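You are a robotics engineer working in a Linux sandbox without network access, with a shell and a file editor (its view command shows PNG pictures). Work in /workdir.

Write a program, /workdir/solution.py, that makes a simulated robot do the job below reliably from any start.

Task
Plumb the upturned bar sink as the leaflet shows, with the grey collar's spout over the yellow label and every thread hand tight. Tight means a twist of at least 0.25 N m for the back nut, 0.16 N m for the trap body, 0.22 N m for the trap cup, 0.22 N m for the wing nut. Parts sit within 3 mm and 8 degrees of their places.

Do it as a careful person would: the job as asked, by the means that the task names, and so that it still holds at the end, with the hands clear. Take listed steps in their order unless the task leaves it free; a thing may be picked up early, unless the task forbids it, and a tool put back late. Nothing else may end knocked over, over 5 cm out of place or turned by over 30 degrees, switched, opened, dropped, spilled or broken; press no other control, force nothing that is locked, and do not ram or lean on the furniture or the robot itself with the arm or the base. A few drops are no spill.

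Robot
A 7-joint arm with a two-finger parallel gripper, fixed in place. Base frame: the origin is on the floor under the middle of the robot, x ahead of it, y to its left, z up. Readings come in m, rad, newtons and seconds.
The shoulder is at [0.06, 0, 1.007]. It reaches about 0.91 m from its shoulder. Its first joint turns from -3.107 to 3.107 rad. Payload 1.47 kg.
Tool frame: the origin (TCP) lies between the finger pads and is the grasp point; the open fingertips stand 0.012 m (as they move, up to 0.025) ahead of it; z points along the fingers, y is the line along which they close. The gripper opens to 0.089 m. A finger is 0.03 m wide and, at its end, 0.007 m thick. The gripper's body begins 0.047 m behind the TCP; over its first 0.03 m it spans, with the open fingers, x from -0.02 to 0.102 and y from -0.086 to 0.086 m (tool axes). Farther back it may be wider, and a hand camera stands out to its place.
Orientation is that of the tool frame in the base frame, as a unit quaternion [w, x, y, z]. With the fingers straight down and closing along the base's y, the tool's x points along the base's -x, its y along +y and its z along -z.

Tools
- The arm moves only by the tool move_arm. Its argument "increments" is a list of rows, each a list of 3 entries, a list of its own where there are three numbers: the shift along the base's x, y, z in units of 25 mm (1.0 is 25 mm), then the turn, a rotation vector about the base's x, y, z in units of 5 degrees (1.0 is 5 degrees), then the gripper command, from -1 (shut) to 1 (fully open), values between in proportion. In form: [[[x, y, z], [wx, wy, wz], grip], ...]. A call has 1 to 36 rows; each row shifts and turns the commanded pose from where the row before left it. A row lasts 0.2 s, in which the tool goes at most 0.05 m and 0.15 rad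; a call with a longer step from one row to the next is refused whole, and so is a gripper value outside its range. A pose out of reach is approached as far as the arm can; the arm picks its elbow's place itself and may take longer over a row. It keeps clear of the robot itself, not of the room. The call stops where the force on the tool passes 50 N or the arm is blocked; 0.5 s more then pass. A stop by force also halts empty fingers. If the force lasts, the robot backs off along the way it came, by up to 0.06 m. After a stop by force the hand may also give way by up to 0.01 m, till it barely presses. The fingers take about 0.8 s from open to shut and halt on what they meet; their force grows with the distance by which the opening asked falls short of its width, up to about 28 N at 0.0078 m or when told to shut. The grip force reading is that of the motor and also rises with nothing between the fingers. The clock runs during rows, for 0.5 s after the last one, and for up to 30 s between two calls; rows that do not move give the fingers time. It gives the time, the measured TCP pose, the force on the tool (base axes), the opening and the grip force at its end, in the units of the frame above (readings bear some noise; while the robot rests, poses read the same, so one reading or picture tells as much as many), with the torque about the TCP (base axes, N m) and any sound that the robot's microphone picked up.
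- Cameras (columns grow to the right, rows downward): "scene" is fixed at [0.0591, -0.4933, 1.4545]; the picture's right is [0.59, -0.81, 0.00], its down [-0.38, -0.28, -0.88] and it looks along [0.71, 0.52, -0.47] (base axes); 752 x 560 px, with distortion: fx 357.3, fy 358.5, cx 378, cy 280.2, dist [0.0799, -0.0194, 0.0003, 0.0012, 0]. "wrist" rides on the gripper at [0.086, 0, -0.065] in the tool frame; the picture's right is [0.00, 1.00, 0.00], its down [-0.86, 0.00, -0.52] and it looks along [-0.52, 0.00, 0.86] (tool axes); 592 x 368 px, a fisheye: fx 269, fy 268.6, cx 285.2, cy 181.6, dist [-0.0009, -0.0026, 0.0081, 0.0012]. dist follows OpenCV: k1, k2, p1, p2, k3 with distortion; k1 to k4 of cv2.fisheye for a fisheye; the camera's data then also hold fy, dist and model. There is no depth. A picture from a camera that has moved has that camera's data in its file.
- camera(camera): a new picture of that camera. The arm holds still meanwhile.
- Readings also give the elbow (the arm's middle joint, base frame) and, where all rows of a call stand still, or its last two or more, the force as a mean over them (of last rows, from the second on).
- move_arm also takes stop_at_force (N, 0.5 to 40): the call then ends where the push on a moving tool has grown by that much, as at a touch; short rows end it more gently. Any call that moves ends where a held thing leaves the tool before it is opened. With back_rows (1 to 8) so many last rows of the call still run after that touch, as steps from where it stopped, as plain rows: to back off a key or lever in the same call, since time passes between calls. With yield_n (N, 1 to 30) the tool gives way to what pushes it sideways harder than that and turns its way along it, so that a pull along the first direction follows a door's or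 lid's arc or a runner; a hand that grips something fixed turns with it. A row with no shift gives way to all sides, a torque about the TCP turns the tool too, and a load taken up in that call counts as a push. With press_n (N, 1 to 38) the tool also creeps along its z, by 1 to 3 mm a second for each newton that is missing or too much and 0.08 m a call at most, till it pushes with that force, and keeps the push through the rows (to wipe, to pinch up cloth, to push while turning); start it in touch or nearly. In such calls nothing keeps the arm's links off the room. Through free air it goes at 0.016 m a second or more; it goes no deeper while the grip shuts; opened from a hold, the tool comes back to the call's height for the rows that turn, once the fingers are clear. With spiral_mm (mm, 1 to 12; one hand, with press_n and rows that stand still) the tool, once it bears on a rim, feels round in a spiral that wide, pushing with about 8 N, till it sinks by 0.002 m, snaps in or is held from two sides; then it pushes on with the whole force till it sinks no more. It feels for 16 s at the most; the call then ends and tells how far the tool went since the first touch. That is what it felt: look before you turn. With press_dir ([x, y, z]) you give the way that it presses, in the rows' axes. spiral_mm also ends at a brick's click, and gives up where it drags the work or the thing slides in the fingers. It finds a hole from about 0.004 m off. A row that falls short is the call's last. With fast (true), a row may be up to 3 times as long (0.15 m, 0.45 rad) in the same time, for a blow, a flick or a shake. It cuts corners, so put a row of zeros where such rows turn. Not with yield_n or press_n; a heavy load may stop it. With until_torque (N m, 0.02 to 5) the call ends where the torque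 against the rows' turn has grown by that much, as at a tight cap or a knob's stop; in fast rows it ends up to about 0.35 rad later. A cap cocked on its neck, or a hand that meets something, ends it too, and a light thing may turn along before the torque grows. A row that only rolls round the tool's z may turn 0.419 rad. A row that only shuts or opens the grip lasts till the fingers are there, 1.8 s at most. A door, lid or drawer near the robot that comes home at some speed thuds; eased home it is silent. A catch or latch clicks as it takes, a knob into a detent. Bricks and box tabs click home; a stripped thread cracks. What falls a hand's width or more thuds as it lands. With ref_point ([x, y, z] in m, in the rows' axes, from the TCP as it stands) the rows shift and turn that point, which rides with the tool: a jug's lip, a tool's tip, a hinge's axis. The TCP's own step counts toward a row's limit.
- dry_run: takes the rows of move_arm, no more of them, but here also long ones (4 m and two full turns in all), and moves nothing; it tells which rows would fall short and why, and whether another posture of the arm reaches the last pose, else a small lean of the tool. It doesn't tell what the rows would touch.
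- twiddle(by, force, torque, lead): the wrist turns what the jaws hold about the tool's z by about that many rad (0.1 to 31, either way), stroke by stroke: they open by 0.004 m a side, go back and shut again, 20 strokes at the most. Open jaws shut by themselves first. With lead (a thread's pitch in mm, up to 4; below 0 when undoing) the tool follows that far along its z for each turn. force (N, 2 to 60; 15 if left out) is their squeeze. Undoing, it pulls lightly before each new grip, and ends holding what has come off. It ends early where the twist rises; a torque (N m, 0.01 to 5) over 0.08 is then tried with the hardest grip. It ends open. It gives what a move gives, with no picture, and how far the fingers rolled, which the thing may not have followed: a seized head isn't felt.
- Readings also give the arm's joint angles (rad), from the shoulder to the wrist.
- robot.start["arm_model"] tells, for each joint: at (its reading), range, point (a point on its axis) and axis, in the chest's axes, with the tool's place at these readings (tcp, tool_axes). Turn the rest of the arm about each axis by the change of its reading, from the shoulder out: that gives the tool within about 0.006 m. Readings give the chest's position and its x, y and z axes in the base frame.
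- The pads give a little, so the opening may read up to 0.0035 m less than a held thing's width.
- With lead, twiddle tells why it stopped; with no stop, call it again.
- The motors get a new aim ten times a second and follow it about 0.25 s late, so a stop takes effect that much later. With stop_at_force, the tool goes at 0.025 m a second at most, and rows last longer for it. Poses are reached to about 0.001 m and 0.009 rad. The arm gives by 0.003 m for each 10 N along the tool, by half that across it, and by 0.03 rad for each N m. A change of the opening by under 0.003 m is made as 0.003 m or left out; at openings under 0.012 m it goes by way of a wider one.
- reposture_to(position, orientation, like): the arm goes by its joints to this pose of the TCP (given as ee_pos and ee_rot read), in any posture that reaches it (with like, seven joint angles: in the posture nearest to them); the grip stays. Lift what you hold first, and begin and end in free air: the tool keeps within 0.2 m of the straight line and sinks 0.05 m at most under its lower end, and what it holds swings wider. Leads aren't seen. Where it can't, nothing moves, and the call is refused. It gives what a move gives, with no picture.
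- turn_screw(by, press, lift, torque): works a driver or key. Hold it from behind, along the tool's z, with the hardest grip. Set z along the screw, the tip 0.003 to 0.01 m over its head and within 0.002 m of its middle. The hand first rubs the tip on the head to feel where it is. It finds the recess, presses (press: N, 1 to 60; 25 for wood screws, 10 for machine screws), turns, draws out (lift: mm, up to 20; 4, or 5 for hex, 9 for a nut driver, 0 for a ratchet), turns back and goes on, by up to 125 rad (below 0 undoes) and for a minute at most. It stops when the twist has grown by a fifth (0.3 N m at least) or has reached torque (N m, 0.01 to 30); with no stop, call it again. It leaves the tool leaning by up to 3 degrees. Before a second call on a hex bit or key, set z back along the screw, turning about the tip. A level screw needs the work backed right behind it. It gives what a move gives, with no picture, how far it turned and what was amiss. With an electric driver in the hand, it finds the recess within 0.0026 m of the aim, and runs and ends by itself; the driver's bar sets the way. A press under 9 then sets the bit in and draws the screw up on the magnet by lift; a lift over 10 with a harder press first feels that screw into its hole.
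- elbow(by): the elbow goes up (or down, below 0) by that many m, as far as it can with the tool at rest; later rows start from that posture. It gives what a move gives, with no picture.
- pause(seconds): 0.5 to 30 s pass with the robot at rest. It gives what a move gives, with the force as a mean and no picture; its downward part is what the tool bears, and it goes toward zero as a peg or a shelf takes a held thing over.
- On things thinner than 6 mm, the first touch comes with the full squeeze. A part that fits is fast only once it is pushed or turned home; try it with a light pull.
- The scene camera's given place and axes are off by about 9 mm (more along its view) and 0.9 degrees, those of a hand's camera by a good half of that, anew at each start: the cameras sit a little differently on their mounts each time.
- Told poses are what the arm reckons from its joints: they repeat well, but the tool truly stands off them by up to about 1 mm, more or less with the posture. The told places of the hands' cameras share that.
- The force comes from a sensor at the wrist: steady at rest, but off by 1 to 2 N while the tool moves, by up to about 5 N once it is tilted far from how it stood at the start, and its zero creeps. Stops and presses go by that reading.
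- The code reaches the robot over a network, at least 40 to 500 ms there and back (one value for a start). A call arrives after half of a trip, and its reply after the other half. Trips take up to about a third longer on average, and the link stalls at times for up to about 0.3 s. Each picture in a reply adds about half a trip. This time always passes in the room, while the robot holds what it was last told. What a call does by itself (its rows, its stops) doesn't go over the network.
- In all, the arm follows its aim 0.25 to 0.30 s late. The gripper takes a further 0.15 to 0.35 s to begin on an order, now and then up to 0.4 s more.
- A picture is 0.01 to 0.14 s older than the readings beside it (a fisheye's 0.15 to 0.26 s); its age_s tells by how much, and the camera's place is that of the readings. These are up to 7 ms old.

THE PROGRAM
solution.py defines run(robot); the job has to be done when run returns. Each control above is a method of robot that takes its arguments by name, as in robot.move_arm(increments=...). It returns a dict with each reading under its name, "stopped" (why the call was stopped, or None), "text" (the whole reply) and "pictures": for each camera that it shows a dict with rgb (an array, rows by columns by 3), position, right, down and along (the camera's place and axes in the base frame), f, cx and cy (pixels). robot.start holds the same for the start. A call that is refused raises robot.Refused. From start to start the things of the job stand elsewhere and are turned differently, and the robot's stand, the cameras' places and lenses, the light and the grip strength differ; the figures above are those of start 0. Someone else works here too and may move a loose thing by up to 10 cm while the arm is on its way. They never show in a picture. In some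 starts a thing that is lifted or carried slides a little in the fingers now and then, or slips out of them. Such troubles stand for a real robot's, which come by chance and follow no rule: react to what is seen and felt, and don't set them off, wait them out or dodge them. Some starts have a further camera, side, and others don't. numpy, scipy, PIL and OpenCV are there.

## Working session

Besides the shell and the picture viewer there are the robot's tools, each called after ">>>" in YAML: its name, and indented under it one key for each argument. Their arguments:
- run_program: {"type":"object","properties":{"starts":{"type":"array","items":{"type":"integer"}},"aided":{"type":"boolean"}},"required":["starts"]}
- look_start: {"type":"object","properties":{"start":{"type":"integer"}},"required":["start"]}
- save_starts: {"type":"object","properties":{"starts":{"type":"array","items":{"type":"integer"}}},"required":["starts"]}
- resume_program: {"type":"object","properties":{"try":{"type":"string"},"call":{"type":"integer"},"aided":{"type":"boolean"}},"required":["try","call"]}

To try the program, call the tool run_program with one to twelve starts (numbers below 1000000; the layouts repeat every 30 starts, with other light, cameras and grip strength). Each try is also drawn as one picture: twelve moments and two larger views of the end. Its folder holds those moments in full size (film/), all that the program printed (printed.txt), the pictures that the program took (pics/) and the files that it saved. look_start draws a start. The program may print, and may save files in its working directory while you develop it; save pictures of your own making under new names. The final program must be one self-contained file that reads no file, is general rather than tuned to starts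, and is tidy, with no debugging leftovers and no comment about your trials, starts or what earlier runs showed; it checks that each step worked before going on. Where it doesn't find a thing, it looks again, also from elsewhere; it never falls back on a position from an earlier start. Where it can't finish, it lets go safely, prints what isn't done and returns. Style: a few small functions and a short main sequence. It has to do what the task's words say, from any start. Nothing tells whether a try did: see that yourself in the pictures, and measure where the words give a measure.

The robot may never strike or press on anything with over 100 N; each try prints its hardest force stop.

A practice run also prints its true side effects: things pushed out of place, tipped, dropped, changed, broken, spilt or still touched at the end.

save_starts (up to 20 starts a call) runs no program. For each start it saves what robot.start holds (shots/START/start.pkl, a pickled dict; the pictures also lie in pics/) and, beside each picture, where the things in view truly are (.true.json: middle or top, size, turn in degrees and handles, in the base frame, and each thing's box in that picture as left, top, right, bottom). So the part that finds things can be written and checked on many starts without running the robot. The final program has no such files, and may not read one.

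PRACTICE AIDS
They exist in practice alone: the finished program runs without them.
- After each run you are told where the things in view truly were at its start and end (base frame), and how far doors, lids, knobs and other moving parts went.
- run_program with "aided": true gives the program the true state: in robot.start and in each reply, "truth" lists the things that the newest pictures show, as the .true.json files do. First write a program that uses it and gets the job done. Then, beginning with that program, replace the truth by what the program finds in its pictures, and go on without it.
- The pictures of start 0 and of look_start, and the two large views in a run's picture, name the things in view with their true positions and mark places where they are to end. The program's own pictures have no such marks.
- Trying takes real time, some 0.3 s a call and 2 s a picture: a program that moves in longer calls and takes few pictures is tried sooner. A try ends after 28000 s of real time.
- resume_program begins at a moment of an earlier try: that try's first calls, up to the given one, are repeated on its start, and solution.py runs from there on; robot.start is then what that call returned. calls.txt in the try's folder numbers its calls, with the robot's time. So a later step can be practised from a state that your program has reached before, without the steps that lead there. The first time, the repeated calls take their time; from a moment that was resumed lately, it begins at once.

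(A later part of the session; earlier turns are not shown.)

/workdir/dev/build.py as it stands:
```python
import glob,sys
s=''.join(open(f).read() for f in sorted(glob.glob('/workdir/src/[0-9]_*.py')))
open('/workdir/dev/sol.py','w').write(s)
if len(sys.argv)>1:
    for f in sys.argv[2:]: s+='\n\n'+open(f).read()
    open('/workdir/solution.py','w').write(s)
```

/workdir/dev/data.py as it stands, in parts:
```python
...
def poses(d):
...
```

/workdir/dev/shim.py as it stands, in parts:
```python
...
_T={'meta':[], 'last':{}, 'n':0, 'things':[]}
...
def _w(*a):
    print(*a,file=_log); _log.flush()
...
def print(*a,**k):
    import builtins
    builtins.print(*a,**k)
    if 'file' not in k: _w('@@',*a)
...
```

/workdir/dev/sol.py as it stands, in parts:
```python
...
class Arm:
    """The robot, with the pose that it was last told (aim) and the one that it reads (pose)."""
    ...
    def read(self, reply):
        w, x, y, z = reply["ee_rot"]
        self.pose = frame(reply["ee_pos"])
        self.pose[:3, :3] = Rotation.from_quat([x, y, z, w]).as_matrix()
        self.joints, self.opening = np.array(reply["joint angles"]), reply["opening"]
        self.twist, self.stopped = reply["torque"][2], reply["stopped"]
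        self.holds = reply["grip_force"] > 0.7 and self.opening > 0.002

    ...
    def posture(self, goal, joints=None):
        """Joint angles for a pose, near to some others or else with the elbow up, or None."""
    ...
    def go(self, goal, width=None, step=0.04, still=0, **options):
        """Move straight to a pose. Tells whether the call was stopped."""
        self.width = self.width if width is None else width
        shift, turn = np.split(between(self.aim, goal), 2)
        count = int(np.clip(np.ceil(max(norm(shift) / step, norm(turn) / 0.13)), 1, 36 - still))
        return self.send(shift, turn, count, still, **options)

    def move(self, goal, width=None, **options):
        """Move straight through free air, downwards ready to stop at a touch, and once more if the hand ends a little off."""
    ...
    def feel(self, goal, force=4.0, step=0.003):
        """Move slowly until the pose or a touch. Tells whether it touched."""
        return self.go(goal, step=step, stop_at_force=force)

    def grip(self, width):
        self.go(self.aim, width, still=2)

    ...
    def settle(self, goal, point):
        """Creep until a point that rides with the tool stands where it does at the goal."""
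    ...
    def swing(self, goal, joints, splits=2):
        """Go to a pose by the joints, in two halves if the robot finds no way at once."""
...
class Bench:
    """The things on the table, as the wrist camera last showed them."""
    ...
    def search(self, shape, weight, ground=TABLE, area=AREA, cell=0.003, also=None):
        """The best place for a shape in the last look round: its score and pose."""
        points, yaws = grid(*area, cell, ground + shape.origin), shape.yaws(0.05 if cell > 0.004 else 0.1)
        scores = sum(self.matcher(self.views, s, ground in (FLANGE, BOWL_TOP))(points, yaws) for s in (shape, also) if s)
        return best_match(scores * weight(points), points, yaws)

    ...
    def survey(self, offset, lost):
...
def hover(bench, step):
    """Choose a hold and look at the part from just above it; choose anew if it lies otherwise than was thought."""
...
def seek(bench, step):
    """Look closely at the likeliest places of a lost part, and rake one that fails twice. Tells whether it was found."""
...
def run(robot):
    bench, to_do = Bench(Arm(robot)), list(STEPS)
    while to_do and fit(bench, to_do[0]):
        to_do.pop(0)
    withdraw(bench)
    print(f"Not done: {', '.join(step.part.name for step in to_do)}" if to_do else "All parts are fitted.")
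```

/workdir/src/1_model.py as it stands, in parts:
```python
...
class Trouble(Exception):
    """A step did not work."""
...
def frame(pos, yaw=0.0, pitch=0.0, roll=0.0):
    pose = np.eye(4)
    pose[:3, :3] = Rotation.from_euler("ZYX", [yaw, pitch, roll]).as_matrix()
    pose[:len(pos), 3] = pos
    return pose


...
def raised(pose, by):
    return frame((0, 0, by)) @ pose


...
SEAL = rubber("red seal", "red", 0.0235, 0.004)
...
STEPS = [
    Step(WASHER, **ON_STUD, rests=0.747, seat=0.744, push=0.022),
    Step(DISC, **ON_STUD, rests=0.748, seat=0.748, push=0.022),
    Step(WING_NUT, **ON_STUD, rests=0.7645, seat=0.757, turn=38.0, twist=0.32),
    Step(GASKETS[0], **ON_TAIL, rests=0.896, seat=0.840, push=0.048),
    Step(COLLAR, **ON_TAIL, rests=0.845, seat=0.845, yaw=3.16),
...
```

>>> run_program:
  starts: [331,347,351,360,362,363,364,365,366,367,368,369]
  aided: true

```text
start 331: the program ran to its end; ended at 1762 s after 873 calls; force stops 0; side effects: none; picture: runs/060_start331/film.png
truly, at the start (base frame, m): bar sink middle [0.474, 0.238, 0.818], turned -89.0 degrees; black gasket middle [0.402, 0.537, 0.758], turned -91.0 degrees; overflow collar middle [0.52, 0.653, 0.749], turned -38.0 degrees; black gasket middle [0.4, 0.461, 0.758], turned -91.0 degrees; dip tube middle [0.329, 0.042, 0.777], turned -28.0 degrees; red seal middle [0.478, 0.535, 0.758], turned -91.0 degrees; blue washer middle [0.476, 0.459, 0.758], turned -91.0 degrees; clamp disc middle [0.608, -0.094, 0.744], turned -147.0 degrees; back nut middle [0.41, 0.627, 0.746], turned -99.0 degrees; trap body middle [0.653, 0.155, 0.765], turned -93.0 degrees; trap cup middle [0.782, 0.008, 0.768], turned 150.0 degrees; wing nut middle [0.479, -0.048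, 0.75], turned 82.0 degrees
truly, at the end (base frame, m): bar sink middle [0.475, 0.239, 0.818], turned -89.0 degrees; black gasket middle [0.474, 0.275, 0.865], turned 153.0 degrees; overflow collar middle [0.474, 0.288, 0.854], turned -89.0 degrees; black gasket middle [0.475, 0.274, 0.842], turned 152.0 degrees; dip tube middle [0.474, 0.274, 0.944], turned 21.0 degrees; red seal middle [0.474, 0.274, 0.942], turned 143.0 degrees; clamp disc middle [0.476, 0.129, 0.752], turned 134.0 degrees; back nut middle [0.474, 0.274, 0.874], turned -128.0 degrees; trap body middle [0.49, 0.275, 0.919], turned -85.0 degrees; trap cup middle [0.474, 0.274, 0.973], turned -174.0 degrees; wing nut middle [0.476, 0.129, 0.767], turned 103.0 degrees; seal rest middle [0.439, 0.498, 0.748], turned -91.0 degrees
overflow collar: the hand did not get through (stopped in row 2: the held thing left the tool; the commanded pose is now the measured one)
All parts are fitted.

start 347: the program ran to its end; ended at 1229 s after 740 calls; force stops 0; side effects: none; picture: runs/060_start347/film.png
truly, at the start (base frame, m): bar sink middle [0.52, 0.091, 0.818], turned -180.0 degrees; black gasket middle [0.338, 0.356, 0.758], turned -87.0 degrees; overflow collar middle [0.407, 0.509, 0.749], turned -159.0 degrees; black gasket middle [0.342, 0.28, 0.758], turned -87.0 degrees; dip tube middle [0.544, -0.208, 0.777], turned 106.0 degrees; red seal middle [0.414, 0.36, 0.758], turned -87.0 degrees; blue washer middle [0.418, 0.284, 0.758], turned -87.0 degrees; clamp disc middle [0.354, -0.148, 0.744], turned 142.0 degrees; back nut middle [0.618, 0.477, 0.746], turned -169.0 degrees; trap body middle [0.699, -0.186, 0.765], turned -106.0 degrees; trap cup middle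 [0.499, -0.1, 0.768], turned -21.0 degrees; wing nut middle [0.421, -0.149, 0.75], turned 157.0 degrees; seal rest middle [0.378, 0.32, 0.748], turned -87.0 degrees
truly, at the end (base frame, m): bar sink middle [0.521, 0.091, 0.818], turned -180.0 degrees; black gasket middle [0.556, 0.091, 0.842], turned 164.0 degrees; overflow collar middle [0.57, 0.09, 0.854], turned 180.0 degrees; black gasket middle [0.556, 0.09, 0.865], turned 164.0 degrees; dip tube middle [0.556, 0.091, 0.944], turned -158.0 degrees; red seal middle [0.557, 0.091, 0.942], turned 161.0 degrees; blue washer middle [0.411, 0.09, 0.746], turned -3.0 degrees; clamp disc middle [0.411, 0.09, 0.752], turned -12.0 degrees; back nut middle [0.556, 0.091, 0.874], turned 26.0 degrees; trap body middle [0.557, 0.075, 0.919], turned -176.0 degrees; trap cup middle [0.556, 0.091, 0.973], turned 59.0 degrees; wing nut middle [0.411, 0.09, 0.767], turned -161.0 degrees; waste leaflet middle [0.858, 0.174, 0.873], turned -108.0 degrees
All parts are fitted.

start 351: the program ran to its end; ended at 1511 s after 907 calls; force stops 0; side effects: trap seal on the floor; picture: runs/060_start351/film.png
truly, at the start (base frame, m): bar sink middle [0.623, 0.105, 0.818], turned 6.0 degrees; black gasket middle [0.513, 0.384, 0.758], turned -93.0 degrees; overflow collar middle [0.723, 0.516, 0.749], turned 148.0 degrees; black gasket middle [0.509, 0.308, 0.758], turned -93.0 degrees; dip tube middle [0.841, -0.117, 0.777], turned -134.0 degrees; red seal middle [0.589, 0.38, 0.758], turned -93.0 degrees; blue washer middle [0.585, 0.304, 0.758], turned -93.0 degrees; clamp disc middle [0.49, -0.174, 0.744], turned 163.0 degrees; back nut middle [0.687, 0.385, 0.746], turned -69.0 degrees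; trap body middle [0.594, -0.142, 0.765], turned -100.0 degrees; trap cup middle [0.627, -0.315, 0.768], turned 64.0 degrees; wing nut middle [0.686, -0.076, 0.75], turned 173.0 degrees
truly, at the end (base frame, m): bar sink middle [0.623, 0.105, 0.818], turned 6.0 degrees; black gasket middle [0.589, 0.101, 0.865], turned 167.0 degrees; overflow collar middle [0.575, 0.099, 0.854], turned 7.0 degrees; black gasket middle [0.588, 0.101, 0.842], turned 136.0 degrees; dip tube middle [0.841, -0.117, 0.777], turned -134.0 degrees; clamp disc middle [0.733, 0.117, 0.752], turned -168.0 degrees; back nut middle [0.589, 0.101, 0.874], turned 70.0 degrees; trap body middle [0.584, 0.116, 0.92], turned 18.0 degrees; trap cup middle [0.627, -0.315, 0.768], turned 64.0 degrees; wing nut middle [0.733, 0.117, 0.767], turned -161.0 degrees; seal rest middle [0.549, 0.344, 0.748], turned -93.0 degrees; waste leaflet middle [0.951, 0.189, 0.873], turned -78.0 degrees
lower black gasket: a move was stopped (the held thing left the tool; the commanded pose is now the measured one)
red seal: a move was stopped (the held thing left the tool; the commanded pose is now the measured one)
red seal: it is not on its post
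red seal: it is not on its post
red seal: it is not on its post
red seal: it is not on its post
red seal: it is not on its post
red seal: it is not on its post
red seal: it is not on its post
Not done: red seal, dip tube, trap cup

start 360: the program ran to its end; ended at 1448 s after 852 calls; force stops 0; side effects: none; picture: runs/060_start360/film.png
truly, at the start (base frame, m): bar sink middle [0.669, 0.109, 0.818], turned 85.0 degrees; black gasket middle [0.462, 0.439, 0.758], turned -86.0 degrees; overflow collar middle [0.688, 0.331, 0.749], turned -160.0 degrees; black gasket middle [0.467, 0.363, 0.758], turned -86.0 degrees; dip tube middle [0.599, -0.135, 0.777], turned 4.0 degrees; red seal middle [0.537, 0.445, 0.758], turned -86.0 degrees; blue washer middle [0.543, 0.369, 0.758], turned -86.0 degrees; clamp disc middle [0.66, -0.232, 0.744], turned -144.0 degrees; back nut middle [0.677, 0.454, 0.746], turned 168.0 degrees; trap body middle [0.706, -0.113, 0.765], turned 11.0 degrees; trap cup middle [0.507, -0.146, 0.768], turned 95.0 degrees; wing nut middle [0.483, -0.233, 0.75], turned 23.0 degrees; seal rest middle [0.502, 0.404, 0.748], turned -86.0 degrees
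truly, at the end (base frame, m): bar sink middle [0.668, 0.108, 0.818], turned 85.0 degrees; black gasket middle [0.665, 0.073, 0.865], turned 159.0 degrees; overflow collar middle [0.664, 0.059, 0.854], turned 83.0 degrees; black gasket middle [0.665, 0.073, 0.842], turned 170.0 degrees; dip tube middle [0.665, 0.074, 0.944], turned 85.0 degrees; red seal middle [0.665, 0.073, 0.942], turned 159.0 degrees; blue washer middle [0.677, 0.219, 0.746], turned -97.0 degrees; clamp disc middle [0.677, 0.218, 0.752], turned -16.0 degrees; back nut middle [0.665, 0.073, 0.874], turned 39.0 degrees; trap body middle [0.649, 0.073, 0.919], turned 90.0 degrees; trap cup middle [0.665, 0.073, 0.973], turned 142.0 degrees; wing nut middle [0.677, 0.218, 0.767], turned 100.0 degrees
All parts are fitted.

start 362: the program ran to its end; ended at 1905 s after 956 calls; force stops 0; side effects: none; picture: runs/060_start362/film.png
truly, at the start (base frame, m): bar sink middle [0.501, 0.09, 0.818], turned 87.0 degrees; black gasket middle [0.408, 0.419, 0.758], turned -102.0 degrees; overflow collar middle [0.541, 0.532, 0.749], turned -22.0 degrees; black gasket middle [0.392, 0.345, 0.758], turned -102.0 degrees; dip tube middle [0.334, -0.092, 0.777], turned 163.0 degrees; red seal middle [0.482, 0.404, 0.758], turned -102.0 degrees; blue washer middle [0.467, 0.329, 0.758], turned -102.0 degrees; clamp disc middle [0.392, -0.16, 0.744], turned 9.0 degrees; back nut middle [0.575, 0.403, 0.746], turned -177.0 degrees; trap body middle [0.495, -0.285, 0.765], turned -48.0 degrees; trap cup middle [0.498, -0.154, 0.768], turned 141.0 degrees; wing nut middle [0.329, 0.22, 0.75], turned 54.0 degrees
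truly, at the end (base frame, m): bar sink middle [0.501, 0.089, 0.818], turned 87.0 degrees; black gasket middle [0.5, 0.055, 0.865], turned 159.0 degrees; overflow collar middle [0.499, 0.041, 0.854], turned 87.0 degrees; black gasket middle [0.5, 0.054, 0.842], turned 151.0 degrees; dip tube middle [0.499, 0.054, 0.944], turned -145.0 degrees; red seal middle [0.499, 0.055, 0.942], turned -112.0 degrees; clamp disc middle [0.507, 0.199, 0.752], turned 128.0 degrees; back nut middle [0.499, 0.054, 0.874], turned 79.0 degrees; trap body middle [0.484, 0.054, 0.919], turned 91.0 degrees; trap cup middle [0.499, 0.054, 0.973], turned -139.0 degrees; wing nut middle [0.507, 0.199, 0.767], turned 105.0 degrees; waste leaflet middle [0.773, 0.156, 0.873], turned -94.0 degrees
clamp disc: the lift was stopped (stopped in row 4: the held thing left the tool; the commanded pose is now the measured one)
red seal: a move was stopped (the held thing left the tool; the commanded pose is now the measured one)
red seal: the lift was stopped (stopped in row 4: the held thing left the tool; the commanded pose is now the measured one)
red seal: it is not on its post
All parts are fitted.

start 363: the program ran to its end; ended at 1462 s after 854 calls; force stops 0; side effects: none; picture: runs/060_start363/film.png
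truly, at the start (base frame, m): bar sink middle [0.527, 0.145, 0.818], turned -90.0 degrees; black gasket middle [0.437, 0.473, 0.758], turned -116.0 degrees; overflow collar middle [0.708, 0.349, 0.749], turned -48.0 degrees; black gasket middle [0.404, 0.405, 0.758], turned -116.0 degrees; dip tube middle [0.56, -0.072, 0.777], turned -10.0 degrees; red seal middle [0.505, 0.44, 0.758], turned -116.0 degrees; blue washer middle [0.473, 0.372, 0.758], turned -116.0 degrees; clamp disc middle [0.724, -0.095, 0.744], turned 132.0 degrees; back nut middle [0.35, 0.249, 0.746], turned 161.0 degrees; trap body middle [0.733, 0.086, 0.765], turned 14.0 degrees; trap cup middle [0.457, -0.198, 0.768], turned 111.0 degrees; wing nut middle [0.355, 0.078, 0.75], turned -19.0 degrees; seal rest middle [0.455, 0.423, 0.748], turned -116.0 degrees
truly, at the end (base frame, m): bar sink middle [0.527, 0.146, 0.818], turned -90.0 degrees; black gasket middle [0.528, 0.181, 0.865], turned 137.0 degrees; overflow collar middle [0.527, 0.194, 0.854], turned -89.0 degrees; black gasket middle [0.527, 0.18, 0.842], turned 175.0 degrees; red seal middle [0.528, 0.181, 0.942], turned 128.0 degrees; clamp disc middle [0.526, 0.035, 0.752], turned 45.0 degrees; back nut middle [0.527, 0.181, 0.874], turned 105.0 degrees; trap body middle [0.543, 0.182, 0.919], turned -86.0 degrees; trap cup middle [0.527, 0.181, 0.973], turned -149.0 degrees; wing nut middle [0.526, 0.036, 0.767], turned -75.0 degrees
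red seal: a move was stopped (the held thing left the tool; the commanded pose is now the measured one)
red seal: a move was stopped (the held thing left the tool; the commanded pose is now the measured one)
All parts are fitted.

start 364: the program ran to its end; ended at 1541 s after 843 calls; force stops 1, the hardest at 50 N; side effects: none; picture: runs/060_start364/film.png
truly, at the start (base frame, m): bar sink middle [0.51, 0.199, 0.818], turned -88.0 degrees; black gasket middle [0.417, 0.499, 0.758], turned -97.0 degrees; overflow collar middle [0.456, 0.591, 0.749], turned -11.0 degrees; black gasket middle [0.408, 0.423, 0.758], turned -97.0 degrees; dip tube middle [0.637, -0.029, 0.777], turned -100.0 degrees; red seal middle [0.492, 0.49, 0.758], turned -97.0 degrees; blue washer middle [0.483, 0.414, 0.758], turned -97.0 degrees; clamp disc middle [0.69, 0.066, 0.744], turned -111.0 degrees; back nut middle [0.594, 0.494, 0.746], turned 178.0 degrees; trap body middle [0.472, -0.033, 0.765], turned 178.0 degrees; trap cup middle [0.374, -0.112, 0.768], turned -178.0 degrees; wing nut middle [0.586, -0.07, 0.75], turned 115.0 degrees
truly, at the end (base frame, m): bar sink middle [0.511, 0.201, 0.818], turned -88.0 degrees; black gasket middle [0.51, 0.236, 0.865], turned 147.0 degrees; overflow collar middle [0.51, 0.25, 0.854], turned -88.0 degrees; black gasket middle [0.511, 0.236, 0.842], turned 139.0 degrees; red seal middle [0.51, 0.236, 0.942], turned 131.0 degrees; clamp disc middle [0.515, 0.091, 0.752], turned 155.0 degrees; back nut middle [0.51, 0.236, 0.874], turned -159.0 degrees; trap body middle [0.526, 0.238, 0.919], turned -83.0 degrees; trap cup middle [0.51, 0.236, 0.973], turned -111.0 degrees; wing nut middle [0.514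, 0.091, 0.767], turned 104.0 degrees; seal rest middle [0.45, 0.457, 0.748], turned -97.0 degrees
All parts are fitted.

start 365: the program ran to its end; ended at 1490 s after 825 calls; force stops 0; side effects: none; picture: runs/060_start365/film.png
truly, at the start (base frame, m): bar sink middle [0.482, 0.12, 0.818], turned -90.0 degrees; black gasket middle [0.371, 0.468, 0.758], turned -86.0 degrees; overflow collar middle [0.555, 0.413, 0.749], turned 117.0 degrees; black gasket middle [0.377, 0.392, 0.758], turned -86.0 degrees; dip tube middle [0.681, 0.148, 0.777], turned 128.0 degrees; red seal middle [0.447, 0.474, 0.758], turned -86.0 degrees; blue washer middle [0.452, 0.398, 0.758], turned -86.0 degrees; clamp disc middle [0.649, -0.109, 0.744], turned -94.0 degrees; back nut middle [0.589, 0.547, 0.746], turned -132.0 degrees; trap body middle [0.507, -0.175, 0.765], turned -113.0 degrees; trap cup middle [0.353, -0.127, 0.768], turned -174.0 degrees; wing nut middle [0.324, 0.047, 0.75], turned -100.0 degrees
truly, at the end (base frame, m): bar sink middle [0.482, 0.12, 0.818], turned -90.0 degrees; black gasket middle [0.482, 0.155, 0.865], turned 132.0 degrees; overflow collar middle [0.481, 0.168, 0.854], turned -89.0 degrees; black gasket middle [0.482, 0.156, 0.842], turned 174.0 degrees; dip tube middle [0.481, 0.156, 0.944], turned -130.0 degrees; red seal middle [0.482, 0.155, 0.942], turned 129.0 degrees; blue washer middle [0.483, 0.01, 0.746], turned 89.0 degrees; clamp disc middle [0.483, 0.01, 0.752], turned -172.0 degrees; back nut middle [0.481, 0.155, 0.874], turned 70.0 degrees; trap body middle [0.497, 0.156, 0.919], turned -86.0 degrees; trap cup middle [0.481, 0.155, 0.973], turned -124.0 degrees; wing nut middle [0.482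, 0.01, 0.767], turned 110.0 degrees
overflow collar: the fingers did not close on it
All parts are fitted.

start 366: the program ran to its end; ended at 1319 s after 812 calls; force stops 0; side effects: none; picture: runs/060_start366/film.png
truly, at the start (base frame, m): bar sink middle [0.616, 0.073, 0.818], turned 94.0 degrees; black gasket middle [0.542, 0.385, 0.758], turned -100.0 degrees; overflow collar middle [0.743, 0.331, 0.749], turned -142.0 degrees; black gasket middle [0.529, 0.311, 0.758], turned -100.0 degrees; dip tube middle [0.689, -0.233, 0.777], turned -48.0 degrees; red seal middle [0.616, 0.372, 0.758], turned -100.0 degrees; blue washer middle [0.603, 0.298, 0.758], turned -100.0 degrees; clamp disc middle [0.587, -0.261, 0.744], turned -141.0 degrees; back nut middle [0.418, 0.268, 0.746], turned 56.0 degrees; trap body middle [0.492, -0.207, 0.765], turned -82.0 degrees; trap cup middle [0.669, -0.151, 0.768], turned -130.0 degrees; wing nut middle [0.44, 0.054, 0.75], turned 112.0 degrees; seal rest middle [0.573, 0.342, 0.748], turned -100.0 degrees
truly, at the end (base frame, m): bar sink middle [0.617, 0.072, 0.818], turned 94.0 degrees; black gasket middle [0.62, 0.037, 0.865], turned 157.0 degrees; overflow collar middle [0.621, 0.023, 0.854], turned 94.0 degrees; black gasket middle [0.62, 0.037, 0.842], turned 161.0 degrees; dip tube middle [0.619, 0.038, 0.944], turned 70.0 degrees; clamp disc middle [0.61, 0.182, 0.752], turned -21.0 degrees; back nut middle [0.619, 0.038, 0.874], turned -51.0 degrees; trap body middle [0.604, 0.035, 0.919], turned 99.0 degrees; trap cup middle [0.619, 0.038, 0.973], turned -22.0 degrees; wing nut middle [0.609, 0.182, 0.767], turned -72.0 degrees
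All parts are fitted.

start 367: the program ran to its end; ended at 1882 s after 969 calls; force stops 0; side effects: none; picture: runs/060_start367/film.png
truly, at the start (base frame, m): bar sink middle [0.546, 0.181, 0.818], turned -2.0 degrees; black gasket middle [0.395, 0.435, 0.758], turned -92.0 degrees; overflow collar middle [0.615, 0.513, 0.749], turned -114.0 degrees; black gasket middle [0.393, 0.359, 0.758], turned -92.0 degrees; dip tube middle [0.502, -0.013, 0.777], turned -2.0 degrees; red seal middle [0.471, 0.433, 0.758], turned -92.0 degrees; blue washer middle [0.469, 0.357, 0.758], turned -92.0 degrees; clamp disc middle [0.345, 0.07, 0.744], turned 172.0 degrees; back nut middle [0.489, 0.544, 0.746], turned 178.0 degrees; trap body middle [0.493, -0.112, 0.765], turned 169.0 degrees; trap cup middle [0.586, -0.245, 0.768], turned 27.0 degrees; wing nut middle [0.697, -0.092, 0.75], turned -59.0 degrees
truly, at the end (base frame, m): bar sink middle [0.547, 0.181, 0.818], turned -2.0 degrees; black gasket middle [0.513, 0.182, 0.842], turned 170.0 degrees; overflow collar middle [0.499, 0.182, 0.854], turned -2.0 degrees; black gasket middle [0.512, 0.181, 0.865], turned 171.0 degrees; red seal middle [0.512, 0.182, 0.942], turned 133.0 degrees; clamp disc middle [0.657, 0.176, 0.752], turned -162.0 degrees; back nut middle [0.512, 0.182, 0.874], turned 77.0 degrees; trap body middle [0.511, 0.197, 0.919], turned 2.0 degrees; trap cup middle [0.512, 0.182, 0.973], turned 112.0 degrees; wing nut middle [0.657, 0.177, 0.767], turned 11.0 degrees; seal rest middle [0.432, 0.396, 0.748], turned -92.0 degrees
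trap body: a move was stopped (the held thing left the tool; the commanded pose is now the measured one)
trap body: a move was stopped (the held thing left the tool; the commanded pose is now the measured one)
red seal: a move was stopped (the held thing left the tool; the commanded pose is now the measured one)
red seal: the fingers met something on the way down
All parts are fitted.

start 368: the program ran to its end; ended at 1440 s after 761 calls; force stops 0; side effects: none; picture: runs/060_start368/film.png
truly, at the start (base frame, m): bar sink middle [0.454, 0.063, 0.818], turned -167.0 degrees; black gasket middle [0.376, 0.346, 0.758], turned -73.0 degrees; overflow collar middle [0.632, 0.299, 0.749], turned 40.0 degrees; black gasket middle [0.399, 0.273, 0.758], turned -73.0 degrees; dip tube middle [0.696, -0.173, 0.777], turned -43.0 degrees; red seal middle [0.449, 0.369, 0.758], turned -73.0 degrees; blue washer middle [0.471, 0.296, 0.758], turned -73.0 degrees; clamp disc middle [0.679, 0.008, 0.744], turned -151.0 degrees; back nut middle [0.715, 0.448, 0.746], turned -3.0 degrees; trap body middle [0.458, -0.172, 0.765], turned -108.0 degrees; trap cup middle [0.574, -0.154, 0.768], turned 168.0 degrees; wing nut middle [0.535, -0.288, 0.75], turned 146.0 degrees; seal rest middle [0.424, 0.321, 0.748], turned -73.0 degrees
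truly, at the end (base frame, m): bar sink middle [0.454, 0.063, 0.818], turned -168.0 degrees; black gasket middle [0.489, 0.071, 0.842], turned 175.0 degrees; overflow collar middle [0.501, 0.073, 0.854], turned -168.0 degrees; black gasket middle [0.489, 0.07, 0.865], turned -171.0 degrees; dip tube middle [0.488, 0.071, 0.944], turned 76.0 degrees; red seal middle [0.489, 0.071, 0.942], turned 143.0 degrees; blue washer middle [0.347, 0.04, 0.746], turned 18.0 degrees; clamp disc middle [0.346, 0.039, 0.752], turned 53.0 degrees; back nut middle [0.488, 0.071, 0.874], turned -161.0 degrees; trap body middle [0.493, 0.055, 0.919], turned -163.0 degrees; trap cup middle [0.488, 0.071, 0.973], turned -78.0 degrees; wing nut middle [0.346, 0.04, 0.767], turned -153.0 degrees
All parts are fitted.

start 369: the program ran to its end; ended at 1675 s after 865 calls; force stops 0; side effects: none; picture: runs/060_start369/film.png
truly, at the start (base frame, m): bar sink middle [0.489, 0.124, 0.818], turned 1.0 degrees; black gasket middle [0.427, 0.387, 0.758], turned -90.0 degrees; overflow collar middle [0.69, 0.356, 0.749], turned 37.0 degrees; black gasket middle [0.427, 0.311, 0.758], turned -90.0 degrees; dip tube middle [0.654, -0.179, 0.777], turned -134.0 degrees; red seal middle [0.503, 0.387, 0.758], turned -90.0 degrees; blue washer middle [0.503, 0.311, 0.758], turned -90.0 degrees; clamp disc middle [0.499, -0.304, 0.744], turned -172.0 degrees; back nut middle [0.389, 0.504, 0.746], turned -68.0 degrees; trap body middle [0.467, -0.108, 0.765], turned -56.0 degrees; trap cup middle [0.608, -0.064, 0.768], turned -152.0 degrees; wing nut middle [0.385, -0.252, 0.75], turned -75.0 degrees
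truly, at the end (base frame, m): bar sink middle [0.489, 0.124, 0.818], turned 1.0 degrees; black gasket middle [0.455, 0.124, 0.865], turned 138.0 degrees; overflow collar middle [0.441, 0.123, 0.854], turned 2.0 degrees; black gasket middle [0.455, 0.124, 0.842], turned 138.0 degrees; dip tube middle [0.455, 0.123, 0.944], turned -4.0 degrees; red seal middle [0.455, 0.124, 0.942], turned -75.0 degrees; clamp disc middle [0.599, 0.126, 0.752], turned -135.0 degrees; back nut middle [0.455, 0.124, 0.874], turned 179.0 degrees; trap body middle [0.453, 0.139, 0.919], turned 5.0 degrees; trap cup middle [0.455, 0.124, 0.973], turned -33.0 degrees; wing nut middle [0.599, 0.126, 0.767], turned 13.0 degrees; seal rest middle [0.465, 0.349, 0.748], turned -90.0 degrees
lower black gasket: a move was stopped (the held thing left the tool; the commanded pose is now the measured one)
red seal: a move was stopped (the held thing left the tool; the commanded pose is now the measured one)
red seal: a move was stopped (the held thing left the tool; the commanded pose is now the measured one)
All parts are fitted.
```

```bash
cd /workdir && cat dev/slips.py | head -40; for r in runs/05[0-9]_* runs/060_*; do grep -h "left the tool\|slipped out" $r/printed.txt; done | cut -d: -f1 | sort | uniq -c; for s in 351 362 363 369; do echo == $s; grep -n -B7 "@@ red seal.*left the tool" runs/060_start$s/log.txt | cut -c1-200; done
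```

```text
import glob,re,sys
for f in sorted(glob.glob('/workdir/runs/04[2-9]*/log.txt')+glob.glob('/workdir/runs/0[5-9]*/log.txt')):
    L=open(f).read().split('\n')
    for i,l in enumerate(L):
        if l.startswith('@@') and ('left the tool' in l or 'slipped' in l or 'askew' in l):
            j=max(k for k in range(i) if L[k].startswith('## way') and 'low=' in L[k]) if any('low=' in x for x in L[:i]) else i-3
            calls=[x for x in L[j:i] if x[:1].isdigit() and 'camera' not in x]
            k=next((k for k,x in enumerate(calls) if 'left the tool' in x or ' g0.' in x),len(calls)-1)
            c=calls[k]; pos=re.search(r'\[(.*?)\]',c).group(1)
            name=l[3:].split(':')[0]
            nxt=next((x for x in L[i:] if x.startswith('## survey '+name)),'')
            sink=[x for x in L[:i] if x.startswith('## track') or x.startswith('## calib')][-1]
            print(f.split('/')[3],name,'|',c.split()[2][:18],k,'of',len(eval(re.search(r'low=(\[.*?\])',L[j]).group(1))) if 'low=' in L[j] else '?',pos,'| tail',re.search(r'at \[(.*?)\]',sink).group(1)[:14],'|',nxt[nxt.find('score'):][:95])
      1 <run_path>.Trouble
      4 clamp disc
      2 dip tube
      2 lower black gasket
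      7 overflow collar
     21 red seal
      7 trap body
      3 trap cup
      3 upper black gasket
      2 wing nut
== 351
841-688 1209.2 pick_up>pick_up>grip mov [0.5754, 0.3986, 0.7813] y0.62 t0 j0.07 F[-0.9, 0.9, -0.7] T-0.01 o0.0099 g28.0 
842-689 pick_up camera
843-## took red seal  at [0.5888 0.3792 0.756 ] yaw 35.7 ERR [ 0.8 -0.8 -0. ] 130.7 tilt 0
844-## way sink low=[0.8, 0.86, 0.94, 1.0, 1.0, 1.03] j=[0.63, 0.83, 0.04, 1.36, -0.04, 0.94, 0.06] at [0.614  0.149  1.0261] yaw -92.2 ERR [ 25.8  47.7 286.1] -98.2 tilt 0
845-690 1210.6 line_up>sight_post>bring mov [0.575, 0.3983, 0.8031] y0.62 t0 j0.07 F[-0.7, 0.6, -0.8] T0.0 o0.0099 g27.9 
846-691 1212.6 line_up>sight_post>bring rep [0.5832, 0.3481, 0.8639] y0.17 t0 j0.43 F[-1.1, 0.7, -0.9] T0.0 o0.0099 g28.3 
847-692 1214.0 line_up>sight_post>bring rep [0.5915, 0.3042, 0.9383] y-0.23 t1 j0.76 F[-1.6, 0.5, 0.6] T-0.01 o0.0 g23.0 STOP the held thing left the tool; the commanded pose is now the measured one h
848:@@ red seal: a move was stopped (the held thing left the tool; the commanded pose is now the measured one)
== 362
815-664 pick_up camera
816-## took red seal  at [0.4821 0.4035 0.756 ] yaw 43.6 ERR [ 0.1  0.5 -0. ] 145.6 tilt 0
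817-## way sink low=[0.8, 0.8, 0.83, 0.93, 1.0, 1.03] j=[0.8, 0.61, 0.01, 1.74, -0.01, 0.79, 0.05] at [0.5281 0.1024 1.027 ] yaw -96.1 ERR [ 28.9  47.4 287. ] 176.9 tilt 0
818-665 1298.2 line_up>sight_post>bring mov [0.4658, 0.4202, 0.8046] y0.76 t0 j0.05 F[0.1, 0.6, 0.3] T-0.02 o0.0104 g26.6 
819-666 1299.7 line_up>sight_post>bring rep [0.4784, 0.3564, 0.8039] y0.27 t0 j0.43 F[0.3, 0.3, 0.1] T-0.01 o0.0104 g26.7 
820-667 1301.2 line_up>sight_post>bring rep [0.4913, 0.2932, 0.8324] y-0.22 t0 j0.81 F[0.3, 0.5, 0.7] T-0.02 o0.0099 g27.3 
821-668 1303.0 line_up>sight_post>bring rep [0.5033, 0.2343, 0.9255] y-0.67 t0 j1.15 F[-0.2, 0.3, 0.6] T-0.02 o0.0 g21.4 STOP the held thing left the tool; the commanded pose is now the measured one h
822:@@ red seal: a move was stopped (the held thing left the tool; the commanded pose is now the measured one)
--
866-707 1385.7 pick_up>pick_up>feel mov [0.6507, 0.1734, 0.7663] y3.05 t4 j-2.77 F[0.0, 0.5, 1.1] T0.0 o0.0208 g0.1 STOP stopped in row 7: the force on the tool changed by as much as was asked; the co
867-708 1386.8 pick_up>pick_up mov [0.6499, 0.1735, 0.7675] y3.05 t4 j-2.77 F[0.0, 0.4, 0.2] T0.0 o0.0208 g0.1 
868-709 1388.9 pick_up>pick_up>grip mov [0.6507, 0.1735, 0.7673] y3.05 t5 j-2.77 F[0.3, 0.5, 0.1] T0.0 o0.0096 g27.4 
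869-710 pick_up camera
870-## took red seal  at [0.6463 0.1501 0.7417] yaw 174.8 ERR [-0.7  0.1 -0.3] -15.2 tilt 4
871-## way sink low=[0.9, 0.93, 0.95, 0.98, 0.97, 0.99, 1.0, 1.0, 1.0, 1.0, 1.03] j=[0.25, 0.79, 0.04, 1.47, -0.0, 0.96, -2.77] at [0.4814 0.107  1.0268] yaw -96.1 ERR [-17.8  51.9 286.8] 176.9 tilt 0
872-711 1391.2 line_up>sight_post>bring mov [0.6492, 0.1732, 0.8437] y3.05 t5 j-2.76 F[0.4, 0.7, 0.3] T-0.01 o0.0 g21.6 STOP stopped in row 4: the held thing left the tool; the commanded pose is now t
873:@@ red seal: the lift was stopped (stopped in row 4: the held thing left the tool; the commanded pose is now the measured one)
== 363
758-622 pick_up camera
759-## took red seal  at [0.5052 0.4404 0.756 ] yaw 21.7 ERR [ 0.2  0.4 -0. ] 135.7 tilt 0
760-## way sink low=[0.8, 0.84, 0.92, 1.0, 1.03] j=[0.73, 0.71, 0.02, 1.57, -0.01, 0.86, 0.37] at [0.4961 0.2273 1.0275] yaw -82.1 ERR [-30.9  46.3 287.5] 7.9 tilt 0
761-623 1046.8 line_up>sight_post>bring mov [0.5132, 0.4184, 0.8041] y0.38 t0 j0.37 F[0.3, 0.0, -0.3] T0.0 o0.0095 g24.7 
762-624 1048.3 line_up>sight_post>bring rep [0.5089, 0.371, 0.8443] y-0.07 t0 j0.77 F[0.3, 0.1, -0.5] T0.0 o0.0095 g25.0 
763-625 1049.5 line_up>sight_post>bring rep [0.5048, 0.3229, 0.9214] y-0.53 t0 j1.16 F[0.5, 0.8, -0.7] T0.0 o0.0095 g24.2 
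764-626 1050.9 line_up>sight_post>bring rep [0.5043, 0.2852, 0.9902] y-0.89 t1 j1.46 F[0.5, -0.2, 1.4] T0.0 o0.0 g20.4 STOP the held thing left the tool; the commanded pose is now the measured one hea
765:@@ red seal: a move was stopped (the held thing left the tool; the commanded pose is now the measured one)
--
811-666 1136.7 pick_up>pick_up>grip mov [0.4699, 0.3197, 0.7791] y1.60 t18 j-1.35 F[0.3, 1.2, 0.5] T0.05 o0.0095 g25.1 
812-667 pick_up camera
813-## took red seal  at [0.4869 0.327  0.748 ] yaw 91.4 ERR [-1.1  0.  -1. ] 72.4 tilt 18
814-## way sink low=[0.94, 0.99, 1.02, 1.01, 1.01, 1.01, 1.01, 1.03] j=[0.49, 0.49, 0.07, 1.97, 0.39, 0.79, -1.35] at [0.5432 0.2331 1.0283] yaw -82.0 ERR [ 16.2  52.1 288.3] 8.0 tilt 0
815-668 1139.0 line_up>sight_post>bring mov [0.47, 0.3191, 0.9415] y1.59 t18 j-1.22 F[0.6, 0.6, -0.2] T0.04 o0.0095 g25.4 
816-669 1140.4 line_up>sight_post>bring rep [0.4814, 0.3069, 0.9887] y1.19 t16 j-0.78 F[0.6, 0.5, 0.0] T0.04 o0.0095 g24.9 
817-670 1141.7 line_up>sight_post>bring rep [0.4875, 0.3007, 1.0067] y0.96 t15 j-0.53 F[0.5, 0.4, 0.0] T0.04 o0.0 g19.8 STOP the held thing left the tool; the commanded pose is now the measured one he
818:@@ red seal: a move was stopped (the held thing left the tool; the commanded pose is now the measured one)
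== 369
773-625 1208.7 pick_up>pick_up mov [0.4882, 0.4038, 0.7821] y0.71 t0 j0.05 F[0.0, 1.0, 0.3] T-0.01 o0.0211 g0.1 
774-626 1210.5 pick_up>pick_up>grip mov [0.4882, 0.4035, 0.7818] y0.71 t0 j0.05 F[0.2, 0.9, 0.2] T-0.01 o0.0099 g28.4 
775-627 pick_up camera
776-## took red seal  at [0.5034 0.3856 0.756 ] yaw 40.9 ERR [ 0.4 -1.4 -0. ] 131.9 tilt 0
777-## way sink low=[0.82, 0.89, 0.94, 1.0, 1.0, 1.03] j=[0.74, 0.62, 0.02, 1.73, -0.01, 0.79, 0.05] at [0.4739 0.1741 1.0266] yaw -86.0 ERR [ 19.9  50.7 286.6] -87.0 tilt 0
778-628 1212.3 line_up>sight_post>bring mov [0.4885, 0.4029, 0.8158] y0.71 t0 j0.05 F[0.3, 1.0, 0.1] T0.0 o0.004 g1.9 
779-629 1213.2 line_up>sight_post>bring rep [0.4888, 0.4031, 0.8157] y0.71 t0 j0.05 F[0.2, 1.0, 0.3] T-0.01 o0.0 g21.5 STOP the held thing left the tool; the commanded pose is now the measured one
780:@@ red seal: a move was stopped (the held thing left the tool; the commanded pose is now the measured one)
--
822-666 1286.9 pick_up>pick_up>grip mov [0.4862, 0.4033, 0.7822] y0.72 t0 j0.05 F[0.1, 1.3, 0.4] T-0.01 o0.0096 g27.7 
823-667 pick_up camera
824-## took red seal  at [0.502  0.3858 0.756 ] yaw 41.1 ERR [ 1.  -1.2  0. ] 134.1 tilt 0
825-## way sink low=[0.82, 0.89, 0.94, 1.0, 1.0, 1.03] j=[0.74, 0.62, 0.02, 1.73, -0.02, 0.79, 0.05] at [0.4726 0.1754 1.0272] yaw -85.6 ERR [ 18.5  52.  287.2] -86.6 tilt 0
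826-668 1288.8 line_up>sight_post>bring mov [0.4857, 0.403, 0.8152] y0.72 t0 j0.05 F[0.6, 1.0, -0.4] T0.0 o0.0096 g28.4 
827-669 1290.2 line_up>sight_post>bring rep [0.4832, 0.358, 0.8894] y0.28 t0 j0.43 F[0.8, 1.0, 0.0] T0.0 o0.0096 g28.2 
828-670 1291.7 line_up>sight_post>bring rep [0.4874, 0.3364, 0.9197] y0.06 t1 j0.61 F[2.0, 0.5, 2.9] T0.0 o0.0 g22.4 STOP the held thing left the tool; the commanded pose is now the measured one heard
829:@@ red seal: a move was stopped (the held thing left the tool; the commanded pose is now the measured one)
```

```bash
cd /workdir && python3 - <<'EOF'
import glob,re,collections
import numpy as np
R=collections.defaultdict(lambda:collections.Counter())
rows=[]
for f in sorted(glob.glob('runs/0[3-9]*/log.txt')):
    L=open(f).read().split('\n'); run=f.split('/')[1]
    for i,l in enumerate(L):
        if l.startswith('## took'):
            name=l[8:l.index('  at')]
            end=next((x for x in L[i+1:] if x.startswith(('@@','## hold','## locate'))),'')
            slip=end.startswith('@@') and ('left the tool' in end or 'slipped' in end)
            k='seal' if 'seal' in name else 'gasket' if 'gasket' in name else 'other'
            R[run[:3]][k]+=1; R[run[:3]][k+'_slip']+=slip
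            if k!='other' and int(run[:3])>=42:
                g=L[i-2]
                try:
                    z=eval(re.search(r'(\[.*?\])',g).group(1))[2]; o=float(re.search(r' o([\d.]+)',g).group(1)); gf=float(re.search(r' g([\d.]+)',g).group(1)); t=int(re.search(r' t(\d+)',g).group(1))
                    zp=float(re.search(r'at \[(.*?)\]',l).group(1).split()[2])
                    rows.append((k,slip,run,round(1000*(z-zp),1),o*1000,gf,t))
                except Exception as e: pass
for r,c in R.items():
    if c['seal']>2: print(r,dict(c))
for k in('seal','gasket'):
  for s in(True,False):
    X=np.array([r[3:] for r in rows if r[0]==k and r[1]==s and r[6]<2],float); print(k,s,len(X),'height',np.percentile(X[:,0],[0,25,50,75,100]),'open',np.percentile(X[:,1],[0,25,50,75,100]).round(1),'force',np.percentile(X[:,2],[0,25,50,75,100]).round(1))
print([(r[2][:3]+r[2][9:],r[3],r[5]) for r in rows if r[0]=='seal' and r[1]])
EOF
```

```text
034 {'other': 49, 'other_slip': 3, 'gasket': 15, 'gasket_slip': 4, 'seal': 6, 'seal_slip': 6}
039 {'other': 43, 'other_slip': 0, 'gasket': 9, 'gasket_slip': 0, 'seal': 5, 'seal_slip': 2}
042 {'other': 63, 'other_slip': 4, 'gasket': 11, 'gasket_slip': 0, 'seal': 6, 'seal_slip': 2}
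043 {'other': 93, 'other_slip': 3, 'gasket': 18, 'gasket_slip': 2, 'seal': 7, 'seal_slip': 2}
045 {'other': 70, 'other_slip': 2, 'gasket': 16, 'gasket_slip': 1, 'seal': 6, 'seal_slip': 1}
046 {'other': 84, 'other_slip': 3, 'gasket': 17, 'gasket_slip': 2, 'seal': 5, 'seal_slip': 1}
048 {'other': 86, 'other_slip': 2, 'gasket': 13, 'gasket_slip': 2, 'seal': 4, 'seal_slip': 0}
051 {'other': 120, 'other_slip': 5, 'gasket': 23, 'gasket_slip': 1, 'seal': 13, 'seal_slip': 3}
052 {'other': 132, 'other_slip': 7, 'gasket': 24, 'gasket_slip': 0, 'seal': 18, 'seal_slip': 6}
059 {'other': 134, 'other_slip': 5, 'gasket': 25, 'gasket_slip': 0, 'seal': 14, 'seal_slip': 1}
060 {'other': 126, 'other_slip': 4, 'gasket': 26, 'gasket_slip': 2, 'seal': 19, 'seal_slip': 8}
seal True 19 height [25.3  25.85 26.2  26.45 27.6 ] open [ 9.2  9.8  9.9 10.  10.5] force [24.1 27.2 28.  28.  28.5]
seal False 63 height [23.5  26.   26.3  26.55 27.4 ] open [ 6.3  9.9 10.  10.4 10.8] force [20.  26.7 27.7 28.  28.3]
gasket True 9 height [25.6 26.1 26.3 26.4 26.4] open [11.5 11.6 11.9 12.  12.8] force [21.1 24.2 25.1 26.1 27.9]
gasket False 162 height [24.6 25.8 26.1 26.3 27.7] open [11.2 11.5 11.9 12.4 12.9] force [17.8 22.9 25.5 26.9 28.5]
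[('042228', 26.3, 28.0), ('042228', 30.7, 27.7), ('043245', 26.6, 28.0), ('043245', 26.7, 28.0), ('045250', 26.2, 27.5), ('046256', 25.5, 25.8), ('051307', 27.6, 28.5), ('051317', 26.4, 28.0), ('051317', 29.0, 26.2), ('052317', 25.8, 28.0), ('052323', 26.2, 28.0), ('052323', 25.8, 27.9), ('052323', 26.5, 27.5), ('052323', 28.2, 26.0), ('052324', 26.0, 28.0), ('059330', 26.2, 24.1), ('060351', 25.3, 28.0), ('060362', 25.9, 26.8), ('060362', 25.6, 27.4), ('060363', 26.4, 25.5), ('060363', 31.1, 25.1), ('060367', 26.7, 26.9), ('060369', 25.8, 28.4), ('060369', 26.2, 27.7)]
```

```bash
cd /workdir && cat > dev/x2.py <<'EOF'
def _take(bench, step, squeeze, lift):
    arm, (hold, tool) = bench.arm, hover(bench, step)
    part, pose = hold.part, bench.poses.pop(hold.part)
    above = raised(tool, part.height - part.tips + 0.012)
    arm.move(above)
    arm.settle(above, hold.inside[:3, 3])
    touched = arm.feel(raised(tool, - 0.003), 3)
    short = (arm.pose - tool)[2, 3]; z0=arm.pose[2,3]
    if touched and short > 0.002:
        raise Trouble("the fingers met something on the way down")
    if lift or not touched: arm.go(raised(tool, short + lift))
    arm.grip(max(hold.width-squeeze,0))
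    if not arm.holds: raise Trouble('no hold')
    hold.inside = inv(arm.pose) @ pose
    return hold,pose,1000*(arm.pose[2,3]-z0),touched
def _run(robot):
    bench=Bench(Arm(robot)); arm=bench.arm; step=STEPS[8]
    bench.survey(0,None)
    V=[('A',0.011,0.001),('B',0.005,0.001),('C',0.011,0.0)]
    k0=int(abs(robot.start['ee_pos'][0])*1e4)%3
    for k in range(12):
        name,sq,lift=V[(k+k0)%3]
        try:
            if SEAL not in bench.poses:
                bench.survey(0,SEAL)
                if not seek(bench,step): break
            hold,pose,dz,touched=_take(bench,step,sq,lift)
            t0=_T['time']; home=arm.aim; o=arm.opening; g=_T['last']['grip_force']; slip=None
            try:
                if arm.go(raised(home,0.03),step=0.025): raise Trouble('lift')
                for dzz,turn in((0.06,0.4),(0.04,-0.1),(0.07,-0.5),(0.04,0),(0.06,0.4),(0.02,0)):
                    goal=raised(home@hold.inside@frame((),turn)@inv(hold.inside),dzz)
                    j=arm.posture(goal,arm.joints)
                    if j is not None: arm.swing(goal,j)
                if not arm.holds: raise Trouble('gone')
            except Trouble as e: slip=round(_T['time']-t0,1)
            _w('TRIAL',k,name,'dz',round(dz,1),touched,'o',o,'g',g,'z',round(pose[2,3],3),'slip',slip)
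            bench.poses[SEAL]=pose
            if slip is None:
                arm.move(raised(home,0.001)); arm.grip(hold.opening)
        except Trouble as e:
            _w('@@',e); bench.poses.pop(SEAL,None); arm.aim=arm.pose
    arm.move(raised(arm.aim,0.1))
EOF
python3 dev/build.py x dev/shim.py dev/x2.py
```

```text
(no output)
```

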